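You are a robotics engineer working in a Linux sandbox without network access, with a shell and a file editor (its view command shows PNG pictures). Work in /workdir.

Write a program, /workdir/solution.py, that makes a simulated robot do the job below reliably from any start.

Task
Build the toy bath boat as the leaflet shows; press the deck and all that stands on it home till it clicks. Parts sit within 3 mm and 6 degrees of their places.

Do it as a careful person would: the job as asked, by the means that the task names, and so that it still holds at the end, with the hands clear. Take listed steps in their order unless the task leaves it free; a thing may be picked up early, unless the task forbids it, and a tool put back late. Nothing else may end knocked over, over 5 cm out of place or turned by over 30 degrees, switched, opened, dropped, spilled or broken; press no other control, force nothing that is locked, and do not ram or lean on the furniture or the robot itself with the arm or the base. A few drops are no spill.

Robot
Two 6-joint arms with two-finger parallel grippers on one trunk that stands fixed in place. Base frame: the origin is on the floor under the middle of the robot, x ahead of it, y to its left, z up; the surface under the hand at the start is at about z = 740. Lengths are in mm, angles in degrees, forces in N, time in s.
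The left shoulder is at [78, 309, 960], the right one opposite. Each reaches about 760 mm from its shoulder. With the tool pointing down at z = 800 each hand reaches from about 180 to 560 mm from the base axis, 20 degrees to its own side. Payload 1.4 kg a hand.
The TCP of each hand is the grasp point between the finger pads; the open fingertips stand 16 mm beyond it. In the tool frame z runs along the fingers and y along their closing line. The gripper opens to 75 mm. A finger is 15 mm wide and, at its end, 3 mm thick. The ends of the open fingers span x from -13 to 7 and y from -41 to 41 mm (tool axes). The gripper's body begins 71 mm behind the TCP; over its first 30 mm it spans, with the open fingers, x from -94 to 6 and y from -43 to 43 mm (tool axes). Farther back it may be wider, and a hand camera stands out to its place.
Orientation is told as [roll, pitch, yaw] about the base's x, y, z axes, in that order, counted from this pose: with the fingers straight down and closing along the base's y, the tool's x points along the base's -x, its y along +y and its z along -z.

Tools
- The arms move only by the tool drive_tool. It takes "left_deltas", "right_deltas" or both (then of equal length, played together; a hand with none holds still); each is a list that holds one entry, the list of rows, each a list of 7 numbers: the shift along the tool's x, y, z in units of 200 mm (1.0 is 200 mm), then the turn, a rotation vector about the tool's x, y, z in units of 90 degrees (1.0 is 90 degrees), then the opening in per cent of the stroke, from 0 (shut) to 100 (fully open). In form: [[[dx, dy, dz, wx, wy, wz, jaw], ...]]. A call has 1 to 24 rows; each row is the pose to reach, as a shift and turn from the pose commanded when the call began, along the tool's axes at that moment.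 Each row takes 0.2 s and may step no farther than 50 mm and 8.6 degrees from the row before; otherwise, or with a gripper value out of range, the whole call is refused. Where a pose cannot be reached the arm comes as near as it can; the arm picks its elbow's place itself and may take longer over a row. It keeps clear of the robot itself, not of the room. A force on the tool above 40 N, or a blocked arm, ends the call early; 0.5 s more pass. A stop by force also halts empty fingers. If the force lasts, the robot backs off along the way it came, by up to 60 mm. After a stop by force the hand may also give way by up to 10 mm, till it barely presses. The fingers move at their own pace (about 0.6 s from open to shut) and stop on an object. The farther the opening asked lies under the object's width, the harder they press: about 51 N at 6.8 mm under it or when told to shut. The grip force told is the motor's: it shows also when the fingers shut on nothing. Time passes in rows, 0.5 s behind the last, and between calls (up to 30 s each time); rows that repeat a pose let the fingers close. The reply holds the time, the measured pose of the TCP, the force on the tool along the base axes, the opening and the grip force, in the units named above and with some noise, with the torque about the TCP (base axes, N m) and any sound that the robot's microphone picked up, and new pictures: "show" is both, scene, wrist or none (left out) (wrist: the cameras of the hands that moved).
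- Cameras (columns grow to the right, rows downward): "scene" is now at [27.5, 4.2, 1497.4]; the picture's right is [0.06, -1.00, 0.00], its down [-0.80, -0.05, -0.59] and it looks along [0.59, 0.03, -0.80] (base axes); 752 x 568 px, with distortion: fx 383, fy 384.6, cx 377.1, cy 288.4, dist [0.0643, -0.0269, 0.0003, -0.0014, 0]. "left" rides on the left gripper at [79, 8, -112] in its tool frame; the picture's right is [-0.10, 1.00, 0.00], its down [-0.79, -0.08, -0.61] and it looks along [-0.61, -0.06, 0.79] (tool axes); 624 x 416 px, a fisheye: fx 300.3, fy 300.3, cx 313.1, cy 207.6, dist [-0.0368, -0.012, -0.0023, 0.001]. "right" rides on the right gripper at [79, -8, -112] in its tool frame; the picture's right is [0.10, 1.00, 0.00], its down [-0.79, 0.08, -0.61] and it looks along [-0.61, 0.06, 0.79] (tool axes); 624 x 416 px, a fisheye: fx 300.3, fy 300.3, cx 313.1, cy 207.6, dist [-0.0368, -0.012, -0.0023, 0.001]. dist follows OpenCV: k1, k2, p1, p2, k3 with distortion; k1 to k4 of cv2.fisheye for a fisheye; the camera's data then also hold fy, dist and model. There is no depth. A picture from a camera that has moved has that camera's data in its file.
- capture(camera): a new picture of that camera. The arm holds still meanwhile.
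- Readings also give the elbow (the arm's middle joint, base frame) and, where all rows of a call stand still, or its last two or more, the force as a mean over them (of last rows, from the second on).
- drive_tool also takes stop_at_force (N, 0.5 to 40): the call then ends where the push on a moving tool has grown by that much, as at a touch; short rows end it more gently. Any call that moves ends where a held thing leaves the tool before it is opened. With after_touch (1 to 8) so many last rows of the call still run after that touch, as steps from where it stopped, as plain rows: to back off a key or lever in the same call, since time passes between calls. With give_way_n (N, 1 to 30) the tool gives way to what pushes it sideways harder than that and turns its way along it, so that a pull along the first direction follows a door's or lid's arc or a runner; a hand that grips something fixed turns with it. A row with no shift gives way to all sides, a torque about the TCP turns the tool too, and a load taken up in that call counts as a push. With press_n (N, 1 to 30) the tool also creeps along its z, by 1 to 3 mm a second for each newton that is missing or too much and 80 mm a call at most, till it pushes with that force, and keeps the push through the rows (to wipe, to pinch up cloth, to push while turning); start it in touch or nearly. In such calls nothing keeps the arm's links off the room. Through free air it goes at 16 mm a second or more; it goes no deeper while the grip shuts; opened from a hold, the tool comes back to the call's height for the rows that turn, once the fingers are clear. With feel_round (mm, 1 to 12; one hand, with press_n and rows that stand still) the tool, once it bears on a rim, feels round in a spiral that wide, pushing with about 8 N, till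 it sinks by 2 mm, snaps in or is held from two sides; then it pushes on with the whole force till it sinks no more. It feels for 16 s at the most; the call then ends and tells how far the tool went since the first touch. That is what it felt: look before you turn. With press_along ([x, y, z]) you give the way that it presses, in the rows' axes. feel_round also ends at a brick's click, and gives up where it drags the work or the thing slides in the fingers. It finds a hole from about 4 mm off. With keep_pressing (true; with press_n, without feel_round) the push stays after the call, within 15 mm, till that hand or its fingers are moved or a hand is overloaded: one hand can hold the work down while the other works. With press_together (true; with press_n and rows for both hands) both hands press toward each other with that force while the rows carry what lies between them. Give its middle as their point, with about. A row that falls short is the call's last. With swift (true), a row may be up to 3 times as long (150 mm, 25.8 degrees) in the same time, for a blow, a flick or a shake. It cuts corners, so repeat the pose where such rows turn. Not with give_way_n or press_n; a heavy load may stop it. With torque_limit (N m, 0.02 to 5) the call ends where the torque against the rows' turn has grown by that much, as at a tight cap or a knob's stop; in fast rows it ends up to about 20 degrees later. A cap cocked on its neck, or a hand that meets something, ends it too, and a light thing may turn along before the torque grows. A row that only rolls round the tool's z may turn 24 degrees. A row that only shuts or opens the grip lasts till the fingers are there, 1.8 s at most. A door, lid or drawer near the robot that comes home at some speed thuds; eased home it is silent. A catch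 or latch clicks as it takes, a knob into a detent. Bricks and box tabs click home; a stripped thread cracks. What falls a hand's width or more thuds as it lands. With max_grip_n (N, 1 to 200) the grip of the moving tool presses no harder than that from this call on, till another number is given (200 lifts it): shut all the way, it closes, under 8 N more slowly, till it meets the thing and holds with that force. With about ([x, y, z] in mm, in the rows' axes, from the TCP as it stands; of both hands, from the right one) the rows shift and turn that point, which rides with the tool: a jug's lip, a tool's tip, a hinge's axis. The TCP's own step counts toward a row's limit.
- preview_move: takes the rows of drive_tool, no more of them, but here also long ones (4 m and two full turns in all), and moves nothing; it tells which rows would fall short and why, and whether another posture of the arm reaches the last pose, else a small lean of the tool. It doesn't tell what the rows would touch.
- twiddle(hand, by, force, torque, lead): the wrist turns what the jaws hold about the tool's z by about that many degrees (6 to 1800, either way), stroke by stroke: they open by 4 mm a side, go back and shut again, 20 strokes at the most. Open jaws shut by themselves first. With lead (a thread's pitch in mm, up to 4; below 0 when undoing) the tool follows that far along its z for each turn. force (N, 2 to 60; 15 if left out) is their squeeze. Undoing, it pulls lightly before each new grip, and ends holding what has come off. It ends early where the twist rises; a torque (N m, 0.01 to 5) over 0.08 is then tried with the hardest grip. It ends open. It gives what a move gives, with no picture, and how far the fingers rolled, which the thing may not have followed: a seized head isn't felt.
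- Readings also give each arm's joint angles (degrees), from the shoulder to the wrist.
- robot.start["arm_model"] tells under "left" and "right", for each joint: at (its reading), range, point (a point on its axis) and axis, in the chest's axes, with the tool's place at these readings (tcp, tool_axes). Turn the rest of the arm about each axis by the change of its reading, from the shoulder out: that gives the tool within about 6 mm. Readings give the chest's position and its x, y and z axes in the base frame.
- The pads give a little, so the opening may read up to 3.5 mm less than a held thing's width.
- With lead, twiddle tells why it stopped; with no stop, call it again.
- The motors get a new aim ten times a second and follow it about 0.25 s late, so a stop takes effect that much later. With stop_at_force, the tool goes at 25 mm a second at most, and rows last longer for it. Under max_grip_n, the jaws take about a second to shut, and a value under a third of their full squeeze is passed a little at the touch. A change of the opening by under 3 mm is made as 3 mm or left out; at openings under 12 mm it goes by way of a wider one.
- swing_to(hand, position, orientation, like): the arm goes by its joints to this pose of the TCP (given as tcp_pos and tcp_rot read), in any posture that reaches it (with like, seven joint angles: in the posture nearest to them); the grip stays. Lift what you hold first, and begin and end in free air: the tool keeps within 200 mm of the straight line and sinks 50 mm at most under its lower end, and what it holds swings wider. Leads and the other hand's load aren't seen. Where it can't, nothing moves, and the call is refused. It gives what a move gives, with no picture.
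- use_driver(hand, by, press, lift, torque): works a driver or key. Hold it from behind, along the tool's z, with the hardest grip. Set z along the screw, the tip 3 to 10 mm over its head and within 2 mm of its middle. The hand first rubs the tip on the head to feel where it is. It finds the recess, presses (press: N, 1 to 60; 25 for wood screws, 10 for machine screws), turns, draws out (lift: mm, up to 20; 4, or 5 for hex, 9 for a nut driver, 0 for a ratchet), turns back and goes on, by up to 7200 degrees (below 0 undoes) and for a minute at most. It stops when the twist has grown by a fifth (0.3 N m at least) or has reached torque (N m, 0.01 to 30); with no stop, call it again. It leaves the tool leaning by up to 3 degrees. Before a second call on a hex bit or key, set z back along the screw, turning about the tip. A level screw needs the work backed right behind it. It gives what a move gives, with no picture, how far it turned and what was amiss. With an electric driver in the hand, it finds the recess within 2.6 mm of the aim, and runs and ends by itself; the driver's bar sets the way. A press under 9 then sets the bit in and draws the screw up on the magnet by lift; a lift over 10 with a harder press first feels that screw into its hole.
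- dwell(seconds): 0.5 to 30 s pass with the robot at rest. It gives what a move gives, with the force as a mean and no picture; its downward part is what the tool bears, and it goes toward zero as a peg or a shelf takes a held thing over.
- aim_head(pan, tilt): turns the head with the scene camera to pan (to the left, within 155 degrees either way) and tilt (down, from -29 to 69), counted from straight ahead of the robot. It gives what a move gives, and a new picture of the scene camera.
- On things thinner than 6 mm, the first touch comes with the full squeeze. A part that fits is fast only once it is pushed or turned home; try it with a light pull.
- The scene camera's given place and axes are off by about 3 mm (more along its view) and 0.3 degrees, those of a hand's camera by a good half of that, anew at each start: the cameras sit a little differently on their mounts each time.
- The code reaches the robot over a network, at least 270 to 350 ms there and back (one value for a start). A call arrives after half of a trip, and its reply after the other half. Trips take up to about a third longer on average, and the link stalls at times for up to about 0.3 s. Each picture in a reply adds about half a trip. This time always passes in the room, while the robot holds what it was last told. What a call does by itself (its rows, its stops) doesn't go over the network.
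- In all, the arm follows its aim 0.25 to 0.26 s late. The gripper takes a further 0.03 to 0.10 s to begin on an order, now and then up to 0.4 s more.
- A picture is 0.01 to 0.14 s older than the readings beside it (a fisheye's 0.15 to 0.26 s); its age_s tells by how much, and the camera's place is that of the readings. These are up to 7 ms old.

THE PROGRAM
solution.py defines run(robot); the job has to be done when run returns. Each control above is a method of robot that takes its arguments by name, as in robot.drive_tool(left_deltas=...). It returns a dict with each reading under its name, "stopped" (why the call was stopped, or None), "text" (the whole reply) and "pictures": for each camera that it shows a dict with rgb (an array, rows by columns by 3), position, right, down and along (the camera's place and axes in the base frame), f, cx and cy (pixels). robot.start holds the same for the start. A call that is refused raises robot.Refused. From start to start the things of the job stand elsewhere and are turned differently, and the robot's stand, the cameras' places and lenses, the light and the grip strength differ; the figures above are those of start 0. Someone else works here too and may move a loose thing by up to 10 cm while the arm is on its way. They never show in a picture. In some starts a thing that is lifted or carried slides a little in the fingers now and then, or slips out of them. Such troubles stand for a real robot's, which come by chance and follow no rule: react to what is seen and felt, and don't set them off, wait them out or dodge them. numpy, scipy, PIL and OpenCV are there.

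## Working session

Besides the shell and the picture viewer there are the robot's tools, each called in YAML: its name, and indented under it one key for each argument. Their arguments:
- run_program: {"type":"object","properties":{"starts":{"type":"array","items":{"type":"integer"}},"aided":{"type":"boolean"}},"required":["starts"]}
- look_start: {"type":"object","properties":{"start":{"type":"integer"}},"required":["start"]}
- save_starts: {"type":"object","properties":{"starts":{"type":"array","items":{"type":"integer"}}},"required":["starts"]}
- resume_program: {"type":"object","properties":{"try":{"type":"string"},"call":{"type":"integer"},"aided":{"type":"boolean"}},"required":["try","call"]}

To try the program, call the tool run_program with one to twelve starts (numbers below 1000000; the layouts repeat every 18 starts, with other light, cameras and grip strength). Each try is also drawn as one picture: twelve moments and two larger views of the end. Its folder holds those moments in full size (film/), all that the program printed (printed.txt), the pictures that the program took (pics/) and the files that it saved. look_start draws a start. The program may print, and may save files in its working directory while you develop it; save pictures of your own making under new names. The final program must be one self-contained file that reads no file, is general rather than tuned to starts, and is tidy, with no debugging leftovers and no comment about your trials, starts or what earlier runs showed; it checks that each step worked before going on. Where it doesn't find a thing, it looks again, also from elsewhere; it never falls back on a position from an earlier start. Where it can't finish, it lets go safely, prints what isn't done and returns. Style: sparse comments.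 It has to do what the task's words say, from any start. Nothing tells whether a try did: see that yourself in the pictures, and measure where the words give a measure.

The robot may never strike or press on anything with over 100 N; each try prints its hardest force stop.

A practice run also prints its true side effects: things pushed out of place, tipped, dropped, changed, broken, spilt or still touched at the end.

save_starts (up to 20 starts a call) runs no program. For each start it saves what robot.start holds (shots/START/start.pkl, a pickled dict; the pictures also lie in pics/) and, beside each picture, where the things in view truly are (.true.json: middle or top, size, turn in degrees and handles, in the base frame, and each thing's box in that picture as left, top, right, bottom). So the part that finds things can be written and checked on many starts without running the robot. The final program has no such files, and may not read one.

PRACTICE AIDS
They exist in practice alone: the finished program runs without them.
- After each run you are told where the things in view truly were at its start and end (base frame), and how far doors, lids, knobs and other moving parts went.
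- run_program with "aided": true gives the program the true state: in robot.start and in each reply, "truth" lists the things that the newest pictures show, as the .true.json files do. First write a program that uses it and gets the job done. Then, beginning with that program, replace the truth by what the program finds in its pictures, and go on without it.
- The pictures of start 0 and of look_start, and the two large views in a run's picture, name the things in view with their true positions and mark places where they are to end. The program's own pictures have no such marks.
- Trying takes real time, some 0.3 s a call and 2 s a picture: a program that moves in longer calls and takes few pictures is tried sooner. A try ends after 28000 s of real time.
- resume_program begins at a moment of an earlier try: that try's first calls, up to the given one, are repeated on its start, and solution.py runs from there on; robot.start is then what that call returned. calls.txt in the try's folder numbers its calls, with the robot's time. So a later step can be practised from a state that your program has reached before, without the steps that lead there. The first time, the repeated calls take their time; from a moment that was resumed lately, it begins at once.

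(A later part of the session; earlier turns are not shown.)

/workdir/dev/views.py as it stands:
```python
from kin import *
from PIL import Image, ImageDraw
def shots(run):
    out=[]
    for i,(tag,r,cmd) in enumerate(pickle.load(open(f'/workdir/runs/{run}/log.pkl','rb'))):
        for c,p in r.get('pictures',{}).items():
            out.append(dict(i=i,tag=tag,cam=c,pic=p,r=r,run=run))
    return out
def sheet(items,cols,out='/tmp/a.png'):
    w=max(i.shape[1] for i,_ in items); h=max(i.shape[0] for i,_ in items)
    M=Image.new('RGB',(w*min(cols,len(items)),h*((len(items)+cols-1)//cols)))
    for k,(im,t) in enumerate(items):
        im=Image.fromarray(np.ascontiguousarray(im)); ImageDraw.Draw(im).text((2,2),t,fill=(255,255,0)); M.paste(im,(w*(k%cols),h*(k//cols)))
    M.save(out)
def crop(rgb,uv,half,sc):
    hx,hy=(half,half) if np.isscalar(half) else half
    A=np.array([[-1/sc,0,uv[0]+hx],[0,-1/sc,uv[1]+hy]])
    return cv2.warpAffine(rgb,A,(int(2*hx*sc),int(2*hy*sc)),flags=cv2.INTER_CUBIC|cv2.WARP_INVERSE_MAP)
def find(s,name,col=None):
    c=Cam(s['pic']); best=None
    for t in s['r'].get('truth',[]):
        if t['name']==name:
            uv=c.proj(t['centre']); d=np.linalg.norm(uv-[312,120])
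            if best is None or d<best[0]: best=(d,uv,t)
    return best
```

```bash
cd /workdir && cat src/f_find.py
```

```text
# ---------------------------------------------------------------- finding parts

Sighting = collections.namedtuple("Sighting", "score T")
FOUND = 0.3
OPPONENTS = np.array([[1, -1, 0] / np.sqrt(2), [1, 1, -2] / np.sqrt(6)], np.float32).T


def hue_and_saturation(rgb):
    c = rgb @ OPPONENTS
    return np.degrees(np.arctan2(c[..., 1], c[..., 0])), np.linalg.norm(c, axis=-1) / (rgb.mean(-1) + 0.1)


def likeness(relative):
    """For each paint, on faces that look up and on those that don't, how much each pixel is like it, from -1 to 1."""
    hue, saturation = hue_and_saturation(relative)
    light, grey = relative.mean(-1), ramp(saturation, 0.3, 0.16)
    bright, dark = grey * ramp(light, 1.03, 1.2), ramp(light, 0.8, 0.52)
    maps = {}
    for paint, colour in COLOURS.items():
        own_hue, own_saturation = hue_and_saturation(np.array(colour))
        maps[paint] = [ramp(saturation / (own_saturation + 1e-6), 0.15, 0.6) * ramp(np.abs(wrap(hue - own_hue)), 24, 12)] * 2
    maps["table"] = [grey * ramp(light, 0.4, 0.55) * ramp(light, 1.3, 1.15)] * 2
    maps["white"] = [bright, (bright + grey * ramp(light, 0.5, 0.7)) / 2]
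    maps["steel"] = [0.65 * grey * ramp(light, 0.75, 0.95), grey * ramp(light, 0.95, 0.75) * ramp(light, 0.3, 0.45)]
    maps["black"], maps["glass"] = [grey * dark] * 2, [0.5 + dark / 2] * 2
    return [(2 * m - 1).astype(np.float32) for paint in PAINTS for m in maps[paint]]


def grid(centre, stride, half):
    steps = np.arange(-half, half + 1) * stride
    return (np.stack(np.meshgrid(steps, steps), -1) + centre).astype(np.float32)


def sample(image, uv):
    return cv2.remap(image.astype(np.float32), uv, None, cv2.INTER_LINEAR)


def beside(template, stride):
    """How many pixels each cell of a template lies outside its shape."""
    return cv2.distanceTransform((template < 0).astype(np.uint8), cv2.DIST_L2, 3) * stride


class Finder:
    """Finds a part in what the known ones leave unexplained of a picture: first by its colours, then by its edges."""

    def __init__(self, view, known, kind, shape):
        self.view, self.known, self.kind, self.shape = copy.copy(view), known, kind, shape
        self.view.frame = Frame(view.frame.world())
        uv = np.stack(np.meshgrid(np.arange(0, view.size[0], 2), np.arange(0, view.size[1], 2)), -1).reshape(-1, 2) + 0.5
        X = view.on_level(uv, TABLE)
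        depth, paint, _ = view.cast(known, uv)
        self.table = self._mask((X[:, 0] > 190) & (np.hypot(X[:, 0] - 60, np.abs(X[:, 1]) - 300) < 830) & (np.abs(X[:, 1]) < 760), 0)
        self.free = ~self._mask(np.isfinite(view.cast(view.blockers, uv)[0]) | ~view.shows(uv), 4)
        self.relative = view.image / self._bare_table(self.free & self.table & ~self._mask(np.isfinite(depth), 2))
        maps = likeness(self.relative)
        for k in np.unique(paint[np.isfinite(depth)]):
            explained = (np.maximum(maps[2 * k], maps[2 * k + 1]) > -0.7) | (self.relative.mean(-1) < 0.3)
            self.free &= ~(self._mask(paint == k, 2 if view.lens.fisheye else 1) & explained)
        self.maps = [m * self.free for m in maps]

    def _mask(self, cells, grow):
        mask = cv2.resize(cells.reshape(self.view.size[1] // 2, -1).astype(np.uint8), tuple(self.view.size), interpolation=cv2.INTER_NEAREST)
        return cv2.dilate(mask, np.ones((2 * grow + 1,) * 2, np.uint8)) > 0

    def _bare_table(self, clear):
        """The picture as it would be with nothing on the table: its light, shade and tint."""
        image, clear = self.view.image[::4, ::4], clear[::4, ::4]
        bare = np.ones_like(image)
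        for blur, tolerance in ((25, 0.45), (14, 0.25), (8, 0.14)):
            relative = image / bare
            weight = (clear & (np.abs(relative.mean(-1) - 1) < tolerance) & (hue_and_saturation(relative)[1] < 0.13)).astype(np.float32)
            total = cv2.GaussianBlur(image * weight[..., None], (0, 0), blur) + 0.02 * bare
            bare = total / (cv2.GaussianBlur(weight, (0, 0), blur)[..., None] + 0.02)
        return cv2.resize(bare, tuple(self.view.size))

    def _scale(self, X):
        return self.view.lens.f[0] / np.linalg.norm(X - self.view.frame.base[:3, 3]) * (1 if self.view.lens.fisheye else 1.1)

    def _render(self, T, rays):
        """Which of the maps each ray should agree with (-1 beside the shape), and the surface's normal."""
        eye = inv(T) @ self.view.frame.base
        depth, paint, normal = self.shape.cast(eye[:3, 3], rays.reshape(-1, 3) @ eye[:3, :3].T)
        normal = normal @ T[:3, :3].T
        return np.where(np.isfinite(depth), 2 * paint + (normal[:, 2] < 0.6), -1).reshape(rays.shape[:2]), normal.reshape(rays.shape)

    def _patch(self, T, cells):
        """A grid of pixels round the shape, and its step."""
        middle = apply(T, self.shape.middle)
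        radius = self.shape.radius * self._scale(middle)
        stride = max(radius / cells, 0.6)
        return grid(self.view.project(middle), stride, int((1.3 * radius + 6) / stride)), stride

    def _sharp_spots(self):
        """Where the bare table is broken by edges too sharp for shadows."""
        light = cv2.GaussianBlur(self.relative.mean(-1), (0, 0), 0.8)
        slope = np.hypot(cv2.Sobel(light, -1, 1, 0), cv2.Sobel(light, -1, 0, 1)) / 8 / cv2.GaussianBlur(light, (0, 0), 6)
        marks = (slope > 0.04) & (cv2.erode(self.free.astype(np.uint8), np.ones((7, 7), np.uint8)) > 0)
        return cv2.morphologyEx(marks.astype(np.uint8), cv2.MORPH_CLOSE, np.ones((9, 9) if self.view.lens.fisheye else (3, 3), np.uint8)) > 0

    def seeds(self):
        """The middles of the patches that have the part's main colour and about its size."""
        paint = self.shape.paints[np.argmax(self.shape.balls[:, 3] * (self.shape.paints != STEEL))]
        marks = (self._sharp_spots() if paint == STEEL else self.maps[2 * paint] > 0.1) & self.table
        _, _, stats, centres = cv2.connectedComponentsWithStats(marks.astype(np.uint8))
        seeds = []
        for area, centre in zip(stats[1:, 4], centres[1:]):
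            share = area / self._scale(self.view.on_level(centre, TABLE + 10)) ** 2 / self.shape.area
            if 0.07 < share < 3 and area > 5:
                seeds.append((abs(np.log(share / 0.7)), centre))
        return [centre for _, centre in sorted(seeds, key=lambda seed: seed[0])[:8]]

    def slide(self, turns, centre, cells, play):
        """For each way of lying, the place near a pixel where the shape covers most of its colours; the best first."""
        shape, view = self.shape, self.view
        radius = shape.radius * self._scale(view.on_level(centre, TABLE + 10))
        stride = max(radius / cells, 0.8)
        half, play = int(1.3 * radius / stride) + 1, int(play * radius / stride) + 2
        rays, window = view.lens.rays(grid(centre, stride, half)), grid(centre, stride, half + play)
        maps = functools.lru_cache(None)(lambda k: sample(cv2.blur(self.maps[k], (int(stride) // 2 * 2 + 1,) * 2), window))
        results = []
        for R in turns:
            level = apply(resting(shape, R, np.zeros(2)), shape.middle)[2]
            template = self._render(resting(shape, R, view.on_level(centre, level)), rays)[0]
            total = sum(cv2.matchTemplate(maps(k), (template == k).astype(np.float32), cv2.TM_CCORR) for k in np.unique(template) if k >= 0)
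            if np.ndim(total):
                v, u = np.unravel_index(total.argmax(), total.shape)
                results.append(Sighting(total.max(), resting(shape, R, view.on_level(centre + (np.array([u, v]) - play) * stride, level))))
        return sorted(results, key=lambda sighting: -sighting.score)

    def refine(self, T, reach=0):
        """Fits the edges from a rough pose, and rates the result by them, by its colours and by the bare table round it."""
        probe = Part(self.kind, Belief())
        probe.shape, belief = self.shape, probe.frame.belief
        probe.lay(T, 4 + reach / 2, 8)
        outline, prior = Outline(self.view, probe, self.known), belief.x.copy()
        if reach and len(outline.points) >= 4:
            belief.slide([(outline, outline.search(reach, 1.0)[0])], prior)
        outline = belief.fit([(self.view, probe)], self.known, (4, 2.5, 2) if self.view.lens.fisheye else (2, 1.5), prior)[0][0]
        uv, stride = self._patch(probe.T, 35)
        template, free = self._render(probe.T, self.view.lens.rays(uv))[0], sample(self.free, uv) > 0.9
        inside, distance = (template >= 0) & free, beside(template, stride)
        rim = (distance > 1.5) & (distance < 3.5 + stride + self._scale(probe.middle)) & free
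        room = min((clearance(self.shape, probe.T, other.shape, other.T, 0) for other in self.known if other.kind != "board"), default=0)
        if inside.sum() <= 0.3 * (template >= 0).sum() or room < -2:
            return Sighting(0.0, probe.T)
        fill = sum(sample(self.maps[k], uv)[inside & (template == k)].sum() for k in np.unique(template[inside])) / inside.sum()
        bare = sample(self.maps[0], uv)[rim].sum() / (rim.sum() + 1e-6)
        return Sighting(outline.support(0.7) * ramp(fill, -0.5, 0.5) * (0.25 + 0.75 * ramp(bare, -0.4, 0.8)), probe.T)

    def on_peg(self, T):
        """Rates a mast on a peg of the board; where its thin shaft hardly shows, its pale foot on the wood does."""
        foot = self.view.project(apply(T, [[(0, 0, z) for z in range(4, 14, 3)]])).astype(np.float32)
        colour = sample(self.relative, foot).mean((0, 1))
        pale = ramp(hue_and_saturation(colour)[1], 0.32, 0.18) * ramp(colour.mean(), 0.5, 0.65)
        return max(self.refine(T, 6), Sighting(1.2 * FOUND * pale, T), key=lambda sighting: sighting.score)

    def identify(self, centre, ways):
        """The poses that the part may have near a pixel."""
        symmetry, turns = KINDS[self.kind].symmetry, []
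        for R in ways:
            period = 360 if abs(R[2, 2]) < 0.99 else 360 // symmetry if symmetry else 1
            turns += [rot("z", a) @ R for a in range(0, period, 10)]
        rough, chosen = self.slide(turns, centre, 13, 0.9), []
        for score, T in rough:
            if len(chosen) < 5 and score > 0.75 * rough[0].score and all(apart(self.kind, T, other) > 25 for other in chosen):
                chosen.append(T)
        for spins in ((-8, -4, 0, 4, 8), (-2, -1, 0, 1, 2)):
            closer = [self.slide([rot("z", a) @ T[:3, :3] for a in spins], self.view.project(apply(T, self.shape.middle)), 28, 0.2) for T in chosen]
            chosen = [found[0].T for found in closer if found]
        return [self.refine(T) for T in chosen] + (self.by_edges(centre, turns) if self.kind == "ballast" else [])

    def by_edges(self, centre, turns):
        """Steel has hardly a colour of its own; its edges tell better how it lies."""
        spot = self.view.on_level(centre, TABLE + 10)
        scale, guesses = self._scale(spot), [resting(self.shape, R, spot) for R in turns]
        guesses.sort(key=lambda T: -Outline(self.view, Body(self.shape, Frame(T)), self.known).search(14 * scale, max(1, round(scale)))[1])
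        return [self.refine(T, 14 * scale) for T in guesses[:4]]

    def decide(self, sightings, expected=None):
        """The best of rival poses; one that is turned as expected gives way only to a clearly better one."""
        best = max(sightings, key=lambda sighting: sighting.score, default=Sighting(0.0, None))
        rivals = [best] + [s for s in sightings if s.score > 0.7 * best.score and apart(self.kind, s.T, best.T) > 25
                           and np.linalg.norm(apply(s.T - best.T, self.shape.middle)) < self.shape.radius / 2]
        if len(rivals) < 2:
            return best
        favour = [0.7 if expected is not None and apart(self.kind, rival.T, expected) < 25 else 1.0 for rival in rivals]
        return rivals[np.argmin(self.misfits(rivals) * favour)]

    def misfits(self, rivals):
        """How badly each pose explains the pixels where the poses differ, under the light that suits it best."""
        uv, stride = self._patch(rivals[0].T, 70)
        rays, seen = self.view.lens.rays(uv), sample(self.relative, uv)
        drawn = [self._render(rival.T, rays) for rival in rivals]
        near = (np.min([beside(template, stride) for template, _ in drawn], 0) < 5) & (sample(self.free, uv) > 0.9)
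        plain, models = np.dstack([np.ones(near.shape), (uv - uv.mean((0, 1))) / np.ptp(uv[..., 0])]), []
        for template, normal in drawn:
            terms = [(template // 2 == paint)[..., None] * np.dstack([plain, normal, normal[..., 2] ** 2]) for paint in np.unique(self.shape.paints)]
            terms.append((template < 0)[..., None] * np.dstack([plain, np.exp(-beside(template, stride) / 4)]))
            terms = cv2.GaussianBlur(np.dstack(terms).astype(np.float32), (0, 0), 1.1 / stride)[near]
            models.append(terms @ np.linalg.solve(terms.T @ terms + 0.05 * np.eye(terms.shape[1]), terms.T @ seen[near]))
        weight = np.var(models, 0).sum(1)
        return np.array([((model - seen[near]) ** 2).sum(1) @ weight / rival.score for model, rival in zip(models, rivals)])
```

```bash
cd /workdir && cat src/i_scout.py src/j_job.py
```

```text
# ---------------------------------------------------------------- keeping track of the parts

SEARCH_ORDER = ("hull", "deck", "board", "mast", "cabin", "axle", "wheelhouse", "roof", "stack", "ring", "pennant", "beacon", "bollard", "ballast")
SWEEP = [(x, y, TABLE) for x, ys in ((620, (420, 140, -140, -420)), (370, (-520, -260, 0, 260, 520))) for y in ys]


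class Scout:
    def __init__(self, rig, planner):
        self.rig, self.planner, self.mirages = rig, planner, []

    def finder(self, view, part):
        solids = [(apply(inv(part.T) @ other.T, points), paint) for other in self.rig.carried(part) for points, paint in other.shape.solids]
        return Finder(view, self.rig.known, part.kind, Shape(solids) if len(solids) > len(part.shape.solids) else part.shape)

    def sightings(self, finder, part, pixel):
        board = self.rig.board
        pegs = [finder.on_peg(board.T @ pose(peg)) for peg in MAST_PEGS if part.kind == "mast" and board.state != "lost"]
        return pegs + (finder.identify(pixel, part.ways) if pixel is not None and (part.kind != "mast" or part.fallen) else [])

    def gather(self, view):
        """Looks in a picture for the parts that are lost."""
        rig = self.rig
        for part in sorted((part for part in rig.parts if part.state == "lost"), key=lambda part: SEARCH_ORDER.index(part.kind)):
            finder = self.finder(view, part)
            sightings = [finder.decide(self.sightings(finder, part, seed)) for seed in finder.seeds() or [None]]

            def merit(sighting):
                return sighting.score / 2 ** sum(kind == part.kind and np.linalg.norm(sighting.T[:3, 3] - p) < 30 for kind, p in self.mirages)

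            best = max((sighting for sighting in sightings if sighting.score > FOUND), key=merit, default=None)
            if best:
                part.lay(best.T, 8, 6)
                rig.match(view, [part])

    def overview(self):
        """With the arms aside, checks from above that the parts are where they are thought to be, and looks for those that aren't."""
        rig = self.rig
        for arm in rig.arms:
            rig.park(arm)
        view, loose = rig.view(), [part for part in rig.known if part.state == "loose"]
        x, P = rig.belief.x.copy(), rig.belief.P.copy()
        for part in loose:
            part.frame.loosen(on_table(1.5, 2))
        rig.match(view)
        rig.belief.x, rig.belief.P = x, P
        for part in loose:
            if rig.belied(part, 0.2 if part.kind in ("ballast", "mast") else 0.4):
                part.state = "lost"
        self.gather(view)

    def find(self, kind):
        """The loose parts of a kind; where the head sees none, the hands' cameras search the table."""
        rig = self.rig
        self.overview()
        for spot in SWEEP * 2 + [None]:
            parts = [part for part in rig.known if part.kind == kind and part.state == "loose"]
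            if parts:
                return parts
            for arm, T in itertools.islice(self.planner.lookouts(np.array(spot), 110), 1) if spot else ():
                arm.jaw = OPEN
                rig.travel(arm, T)
                self.gather(rig.look(arm))
            for part in rig.parts:
                part.fallen |= part.state == "lost" and spot == SWEEP[-1]
        raise Setback(f"no {kind} is in sight")

    def review(self, view, part):
        """Finds a part afresh in a close picture, near where it is thought to be."""
        before, middle = part.T, part.middle
        part.state = "lost"
        finder = self.finder(view, part)
        part.state = "loose"
        guesses = [before, pose(middle, rot("z", 180)) @ pose(-middle) @ before]
        return finder.decide([finder.refine(guess, 10) for guess in guesses] + self.sightings(finder, part, view.project(middle)), before)

    def inspect(self, part):
        """Makes sure from close by where a part is and which way round."""
        rig = self.rig
        for arm, T in itertools.islice(self.planner.lookouts(part.middle, part.shape.radius, rig.carried(part) + [rig.board]), 2):
            arm.jaw = OPEN
            rig.travel(arm, T)
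            part.state = "lost"
            view = rig.look(arm)
            score, seen = self.review(view, part)
            if score > FOUND:
                if apart(part.kind, seen, part.T) < 4 and np.linalg.norm(apply(seen, part.shape.middle) - part.middle) < 6:
                    part.frame.loosen(on_table(1.5, 2))
                else:
                    part.lay(seen, 8, 6)
                return rig.match(view, [part])
        self.mirages.append((part.kind, part.T[:3, 3]))
        part.state = "lost"
        raise Setback(f"the {part.kind} is not where it seemed")

    def check_window(self, view, part):
        """A standing wheelhouse shows which way it faces only to a hand that is about to take it by its sides."""
        score, seen = self.review(view, part)
        if score > FOUND and apart(part.kind, seen, part.T) > 90:
            part.lay(seen, 3, 3)
            raise Setback(f"the {part.kind} faces the other way")


# ---------------------------------------------------------------- the job

SITES = [(328, y) for y in (0, 50, -50, 100, -100, 150, -150, 200, -200)]
BERTH = np.array([(x, y) for x in range(-115, 116, 10) for y in range(-45, 46, 15)], float)
# How freely a fitted part lies in its place.
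PLAY = collections.defaultdict(lambda: spread(0.25, 0.25, 0.3, 0.3, 0.3, 0.5), {
    "ballast": spread(0.7, 0.7, 0.3, 0.3, 0.3, 2), "axle": spread(0.8, 1.5, 0.3, 0.3, 8, 1.5), "ring": spread(0.6, 0.6, 0.3, 0.5, 0.5, 1),
    "mast": spread(0.25, 0.25, 0.3, 0.5, 0.5, 0.5), "pennant": spread(0.25, 0.25, 0.3, 0.5, 0.5, 4)})
OFFSETS = ((0, 0), (0, 0), (0, 1.2), (0, -1.2), (1.2, 0), (-1.2, 0))
# The heights over their places at which the paddle wheels pass the hull's rim, and the deck passes between them.
NARROWS = {"axle": 38.0, "deck": 16.0}
GIVE = 0.15


class Job:
    def __init__(self, robot):
        self.rig = Rig(robot)
        self.planner = Planner(self.rig)
        self.scout = Scout(self.rig, self.planner)
        self.fitted, self.site, self.shaken = {}, None, False

    def seat(self, name):
        return self.fitted[STEPS[name].on].T @ pose(STEPS[name].place)

    def berth(self):
        """The strip of table that the boat and the fingers beside it need."""
        return apply(self.rig.hull.T if self.fitted else self.site, np.c_[BERTH, np.zeros(len(BERTH))])[:, :2]

    def prepare(self):
        """Finds the parts and, from how each hand's camera sees them, the errors of the arms."""
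        rig = self.rig
        for arm in rig.arms:
            rig.calibrate_mount(arm)
        rig.note(rig.robot.aim_head(pan=0, tilt=56))
        self.scout.overview()
        for arm in rig.arms:
            rig.look(arm)
            rig.travel(arm, pose((330, 250 * arm.side, 930), TOOL_DOWN))
            rig.look(arm)

    def sight(self, arm, part):
        view = self.rig.look(arm)
        if self.rig.belied(part):
            raise Setback(f"the {part.kind} is not where it was")
        return view

    def pick(self, part, move):
        rig, arm, g = self.rig, move.arm, move.grasp
        grazing = g.pad in CORNERS

        def tool(height):
            return shifted(part.T @ g.T, UP * height)

        arm.jaw = max(move.opening, 50)
        rig.travel(arm, tool(HOVER))
        part.frame.loosen(on_table(1.0, 1.5))
        self.sight(arm, part)
        arm.jaw = move.opening
        rig.glide(arm, tool(18))
        rig.settle(arm, tool(18), 1.5, tries=2)
        part.frame.loosen(on_table(0.7, 1.0))
        view = self.sight(arm, part)
        if part.kind == "wheelhouse" and part.upright:
            self.scout.check_window(view, part)
        rig.glide(arm, tool(4 if grazing else 1.5), 6)
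        rig.settle(arm, tool(3 if grazing else 0), 0.8, height=0.8)
        if grazing:
            rig.lower(arm, tool(-1.5))
        before = part.T
        rig.set_jaws(arm, 0.0, GENTLE if grazing else FIRM)
        if not -5 < arm.width - g.hold.width < 2:
            rig.set_jaws(arm, move.opening)
            raise Setback(f"the jaws missed the {part.kind}")
        inside, round_hold = inv(g.T), g.hold.axis is None
        A, play = lever(inside[:3, 3] - g.pad), spread(2, 0.3, 2, 0.7, 2.5, 0.7)
        play[3:, 3:] += np.outer(inside[:3, 2], inside[:3, 2]) * np.radians(8 * round_hold) ** 2
        part.frame.reset(inside, A @ play @ A.T, arm.hand)
        part.state, part.grasp, part.origin, arm.load = "held", g, apply(before, part.shape.middle), part
        rig.belief.tie(part.frame, before, spread(2.5, 2.5, 0.3, 0.6, 0.6, 3 if round_hold else 6))
        rig.match(rig.view(arm))
        rig.lift(arm)

    def put(self, part, move):
        rig, arm = self.rig, move.arm

        def tool(height):
            return shifted(move.goal, UP * height) @ inv(part.frame.T)

        rig.travel(arm, tool(25))
        rig.look(arm)
        rig.glide(arm, tool(4), 6)
        rig.settle(arm, tool(2.5), 1.5, part.shape.radius, tries=4)
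        rig.lower(arm, tool(-2))
        rig.set_jaws(arm, move.release)
        arm.load = None
        part.lay(resting(part.shape, part.shape.toppled(part.T[:3, :3]), part.middle), 1.5, 3)
        rig.lift(arm)
        rig.look(arm)

    def carry(self, part, move):
        self.pick(part, move)
        self.put(part, move)

    def drag(self, part, arm, T, stroke):
        rig, touch = self.rig, inv(part.T) @ T
        arm.jaw = OPEN
        rig.travel(arm, shifted(T, UP * HOVER))
        self.sight(arm, part)
        rig.glide(arm, shifted(part.T @ touch, UP * 8), 6)
        rig.settle(arm, shifted(part.T @ touch, UP * 5), 1.5, 60, tries=4)
        rig.lower(arm, shifted(part.T @ touch, -UP * 3))
        start, lead = arm.hand.T, np.r_[0, 0, arm.aim[2, 3] - arm.reading[2, 3] - 3]
        rig.drive(arm, [shifted(arm.as_read(step), lead) for step in [start] + between(start, shifted(start, stroke), 3, 5)])
        rig.lift(arm)
        part.state = "lost"
        self.scout.overview()
        if part.state == "lost":
            raise Setback(f"the {part.kind} is out of sight")

    def stage(self, part, seat):
        """Brings a part a step nearer to standing upright within easy reach."""
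        planner, berth = self.planner, self.berth()
        part.tried.append(part.T)
        move = planner.staging(part, seat, berth)
        if move:
            return self.carry(part, move)
        inward = min(((arm.foot - part.middle)[:2] for arm in self.rig.arms), key=np.linalg.norm)
        pull = np.linalg.norm(inward) > 480 and planner.pull(part)
        if pull:
            return self.drag(part, *pull)
        lane = part.middle[:2] + np.linspace((0, 0), unit(inward) * max(0, np.linalg.norm(inward) - 480), 20)
        gaps = {other: distance_from(lane, other) - part.shape.radius for other in planner.others(part)
                if other.state == "loose" and other not in (self.rig.board, *self.fitted.values())}
        for other in sorted((other for other in gaps if gaps[other] < 100), key=gaps.get)[:3]:
            self.scout.inspect(other)
            move = planner.staging(other, seat, np.r_[berth, part.middle[:2] + BERTH, lane])
            if move:
                return self.carry(other, move)
        raise Setback(f"there is no way to take the {part.kind}")

    def moor(self):
        """Sets the hull down where both arms can work on it, bow toward the robot."""
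        rig, hull = self.rig, self.scout.find("hull")[0]
        for site in SITES:
            self.site = pose((*site, TABLE), rot("z", 180))
            if rig.board.state == "lost" or distance_from(self.berth(), rig.board) > 45:
                break
        for part in self.planner.others(hull):
            for _ in range(3):
                if part is not rig.board and part.state == "loose" and distance_from(self.berth(), part) < 20:
                    self.scout.inspect(part)
                    self.stage(part, self.site @ pose((0, 0, 60)))
        for _ in range(8):
            self.scout.inspect(hull)
            if hull.upright and np.linalg.norm(apply(hull.T - self.site, hull.shape.extremes), axis=1).max() < 15:
                self.fitted["hull"] = hull
                return
            move = self.planner.transfer(hull, self.site[None], np.zeros(1))
            if move and hull.origin is None:
                move = cheaper(move, self.planner.staging(hull, self.site, self.berth()[:0]))
            if move:
                self.carry(hull, move)
            else:
                self.stage(hull, self.site)
        raise Setback("the hull does not get to its place")

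    def push_home(self, arm, step, height):
        """Presses harder and harder; tells whether the part went home."""
        rig, clicks = self.rig, self.rig.clicks
        rig.lower(arm, shifted(arm.hand.T, -UP * (height() + 1.5)))
        for force in (6, 12, 18, 24, 30, 35, 39) if step.clicks else (4, 8):
            above = height() + GIVE * abs(arm.force[2])
            if rig.clicks > clicks or above > (step.entry + 4 if force <= 12 else max(4.0, step.entry - 2.5)):
                break
            try:
                rig.press(arm, force)
            except Setback:
                break
        down = height() + GIVE * abs(arm.force[2]) < 2.5
        rig.press(arm, 1.0)
        return rig.clicks > clicks if step.clicks else down

    def fit(self, name, part, move):
        rig, arm, step = self.rig, move.arm, STEPS[name]
        alike = inv(self.seat(name)) @ move.goal

        def tool(height, x=0.0, y=0.0):
            return self.seat(name) @ pose((x, y, height)) @ alike @ inv(part.frame.T)

        def height():
            return (inv(self.seat(name)) @ part.T)[2, 3]

        # The deck hides the hull from the hand that carries it, except from the side.
        asides, top = (55, -55) if name == "deck" else (0,), NARROWS.get(name, step.entry)
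        rig.travel(arm, tool(top + 24, 0, asides[0]))
        for x, y in OFFSETS:
            rig.hull.frame.loosen(on_table(1.0, 0.7))
            for aside in asides:
                rig.glide(arm, tool(top + 24, 0, aside))
                self.sight(arm, rig.hull)
            rig.glide(arm, tool(top + 20))
            rig.glide(arm, tool(top + 5), 6)
            rig.settle(arm, tool(top + 4), 1.0, tries=3)
            self.sight(arm, part)
            if name in NARROWS:
                wheels = self.fitted["axle"].frame.T[1, 3] if name == "deck" else 0.0
                rig.settle(arm, tool(top + 2.5, 0, wheels + y), 0.7, 45)
                rig.lower(arm, tool(step.entry + 3.5, 0, wheels / 2 + y))
                self.sight(arm, part)
            if height() < step.entry + 6 or name not in NARROWS:
                rig.settle(arm, tool(step.entry + 2.5, x, y), 0.5, max(25, part.shape.radius / 2), 1.0, 10)
                if self.push_home(arm, step, height):
                    break
            rig.glide(arm, shifted(arm.hand.T, UP * (top + 24 - height())), 6)
        else:
            raise Setback(f"the {name} does not go home")
        rig.set_jaws(arm, move.release)
        arm.load = None
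        part.frame.reset(pose(step.place), PLAY[part.kind], self.fitted[step.on].frame)
        part.state, self.fitted[name] = "fitted", part
        rig.hull.frame.loosen(on_table(1.5, 1.0))
        rig.lift(arm)
        rig.look(arm)

    def add(self, name):
        """Takes a step of the leaflet."""
        parts = self.scout.find(STEPS[name].kind)
        if self.rig.hull.state == "lost":
            self.scout.find("hull")
        part = min(parts, key=lambda part: np.linalg.norm(part.middle - self.rig.hull.middle))
        for _ in range(8):
            self.scout.inspect(part)
            move = part.upright and self.planner.fitting(part, self.seat(name))
            if move:
                self.pick(part, move)
                return self.fit(name, part, move)
            self.stage(part, self.seat(name))
        raise Setback(f"the {name} does not come to stand within reach")

    def free_hands(self):
        """Sets down what a hand still holds and takes both hands off the work."""
        rig = self.rig
        for arm in rig.arms:
            part = arm.load
            if part and arm.width < part.grasp.hold.width - 4.5:
                part.lay(part.T, 10, 10)
                arm.load, part.state, part.fallen = None, "lost", True
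            if not arm.parked:
                rig.lift(arm, 25)
            if arm.load:
                R = part.shape.toppled(part.T[:3, :3])
                _, release, goal = self.planner.put_down(arm, part, part.grasp, *self.planner.places(part, R, self.berth()))
                if not release:
                    release, goal = part.grasp.hold.width + 7, resting(part.shape, R, part.origin)
                self.put(part, Move(arm, part.grasp, release, release, goal))
            rig.park(arm)

    def attempt(self, action, *arguments):
        for _ in range(6):
            try:
                if self.shaken:
                    self.free_hands()
                self.shaken = False
                action(*arguments)
                return True
            except (Setback, self.rig.robot.Refused) as trouble:
                print(f"Setback: {trouble}")
                self.shaken = True
        return False


def run(robot):
    job = Job(robot)
    if job.attempt(job.prepare) and job.attempt(job.moor):
        for name in STEPS:
            if not job.attempt(job.add, name):
                break
    job.attempt(job.free_hands)
    missing = [name for name in STEPS if name not in job.fitted]
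    print("Not fitted: " + ", ".join(missing) if missing else "The boat is built.")
```

```bash
cd /workdir && cat dev/t35.py dev/t36.py dev/par.sh dev/t33.py dev/ed.py
```

```text
from t33 import *
for k,(tag,s,f) in enumerate(cases()):
    if k%2!=int(sys.argv[1]): continue
    if not f and s<100: continue
    job,view,T=setup(s,f); rig=job.rig; B=[t for t in T if NAMES[t['name']]=='ballast']
    if not B: continue
    uv=view.project(np.array(B[0]['centre'],float))
    if np.isfinite(view.cast(view.blockers,uv[None])[0][0]) or s in(107,109): continue
    for t in T:
        if NAMES[t['name']]!='ballast': next(p for p in rig.parts if p.kind==NAMES[t['name']] and p.state=='lost').lay(truth_pose(t),1.5,2)
        if t['name']=='white mast': M=rot('z',t['yaw']); rig.board.lay(pose(np.r_[t['centre'][:2],740]+M@[40.5,0,0],M),1,1)
    rig.match(view); rig.match(view)
    part=rig.parts[1]; t0=time.time(); F=job.scout.finder(view,part)
    S=[F.decide(job.scout.sightings(F,part,seed)) for seed in F.seeds()]
    S=sorted([(s.score,np.linalg.norm(apply(s.T,part.shape.middle)-B[0]['centre']),wrap(heading(s.T[:3,0])-B[0]['yaw'],180),s.T[:2,3]) for s in S if s.T is not None],key=lambda s:-s[0])
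    solution._print(tag,f'{time.time()-t0:.0f}s n{len(S)}',*[f'{a:.2f}/{b:.0f}mm/{c:.0f}'+(str(p.round()) if b>20 else '') for a,b,c,p in S[:3] if a>0.1],flush=True)
from t33 import *
from views import sheet
it=[]
for k,(tag,s,f) in enumerate(cases()):
    if tag not in('016_start3','018_start17','018_start12','shot105'): continue
    job,view,T=setup(s,f); rig=job.rig; B=[t for t in T if NAMES[t['name']]=='ballast']
    for t in T:
        if NAMES[t['name']]!='ballast': next(p for p in rig.parts if p.kind==NAMES[t['name']] and p.state=='lost').lay(truth_pose(t),1.5,2)
        if t['name']=='white mast': M=rot('z',t['yaw']); rig.board.lay(pose(np.r_[t['centre'][:2],740]+M@[40.5,0,0],M),1,1)
    rig.match(view); rig.match(view)
    part=rig.parts[1]; F=job.scout.finder(view,part); im=rig.robot.pic['rgb'].copy(); m=F._sharp_spots()
    im[m&F.table]=(255,0,0); im[m&~F.table]=(150,0,150)
    for c in F.seeds(): cv2.circle(im,tuple(c.astype(int)),8,(0,255,0))
    cv2.circle(im,tuple(view.project(np.array(B[0]['centre'],float)).astype(int)),18,(255,255,0)); it.append((im[120:520],tag))
sheet(it,2)
(OMP_NUM_THREADS=1 python $1 0 > /tmp/f1 2>&1 &  OMP_NUM_THREADS=1 python $1 1 > /tmp/f2 2>&1; wait); cat /tmp/f1 /tmp/f2
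from fake import *
import glob
from PIL import Image
def cases():
    for s in list(range(18))+list(range(100,120)): yield f'shot{s}',s,None
    for r in sorted(glob.glob('/workdir/runs/01[68]_start*')): yield r.split('/')[-1],int(r.split('start')[1]),sorted(glob.glob(r+'/pics/*_scene.json'))[2][:-5]
def setup(s,f):
    r=R(); r.start=pickle.load(open(f'/workdir/shots/{s}/start.pkl','rb')); r.Refused=KeyError
    job=Job(r); rig=job.rig; rig.robot=type('x',(),dict(npic=0,truth=[],n=0,pic=None))
    pic=r.start['pictures']['scene']; bl=[Body(a.shape(),a.hand) for a in rig.arms]
    T=json.load(open(f'/workdir/shots/{s}/pics/000_scene.true.json'))['things']
    if f:
        pic=json.load(open(f+'.json')); pic['rgb']=np.array(Image.open(f+'.png').convert('RGB')); bl=[]
        T=list({(t['name'],tuple(t['centre'])):t for c in('scene','left','right') for t in json.load(open(f'/workdir/shots/{s}/pics/000_{c}.true.json'))['things']}.values())
    rig.robot.pic=pic
    rig.head.parent.base=camera_pose(pic)
    return job,View(pic,rig.head,bl),[t for t in T if t['name'] in NAMES]
if __name__=='__main__':
  solution.spy_match=None
  for k,(tag,s,f) in enumerate(cases()):
    if k%2!=int(sys.argv[1]): continue
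    job,view,T=setup(s,f); t0=time.time(); job.scout.gather(view); out=[]
    for p in job.rig.parts:
        ts=[t for t in T if NAMES[t['name']]==p.kind]
        if p.state!='lost' and ts and min(np.linalg.norm(p.middle-t['centre']) for t in ts)>22: out.append(f'MIRAGE {p.kind} {p.middle[:2].round()}')
        if p.state!='lost' and not ts and p.kind!='board': out.append(f'EXTRA {p.kind} {p.middle[:2].round()}')
    for t in T:
        if not any(p.kind==NAMES[t['name']] and p.state!='lost' and np.linalg.norm(p.middle-t['centre'])<=22 for p in job.rig.parts): out.append(f"miss {NAMES[t['name']]} {t['centre'][:2]}")
    if out: solution._print(tag,f'{time.time()-t0:.0f}s',*out,sep='; ',flush=True)
def sub(f,a,b):
    import glob
    f=glob.glob(f'/workdir/src/{f}_*.py')[0] if len(f)==1 else f
    s=open(f).read(); assert s.count(a)==1,(f,a,s.count(a)); open(f,'w').write(s.replace(a,b))
def cut(f,a,b,new):
    import glob
    f=glob.glob(f'/workdir/src/{f}_*.py')[0] if len(f)==1 else f
    s=open(f).read(); assert s.count(a)==1,(f,a,s.count(a)); i=s.index(a); j=s.index(b,i+1) if b else len(s); open(f,'w').write(s[:i]+new+s[j:])
```

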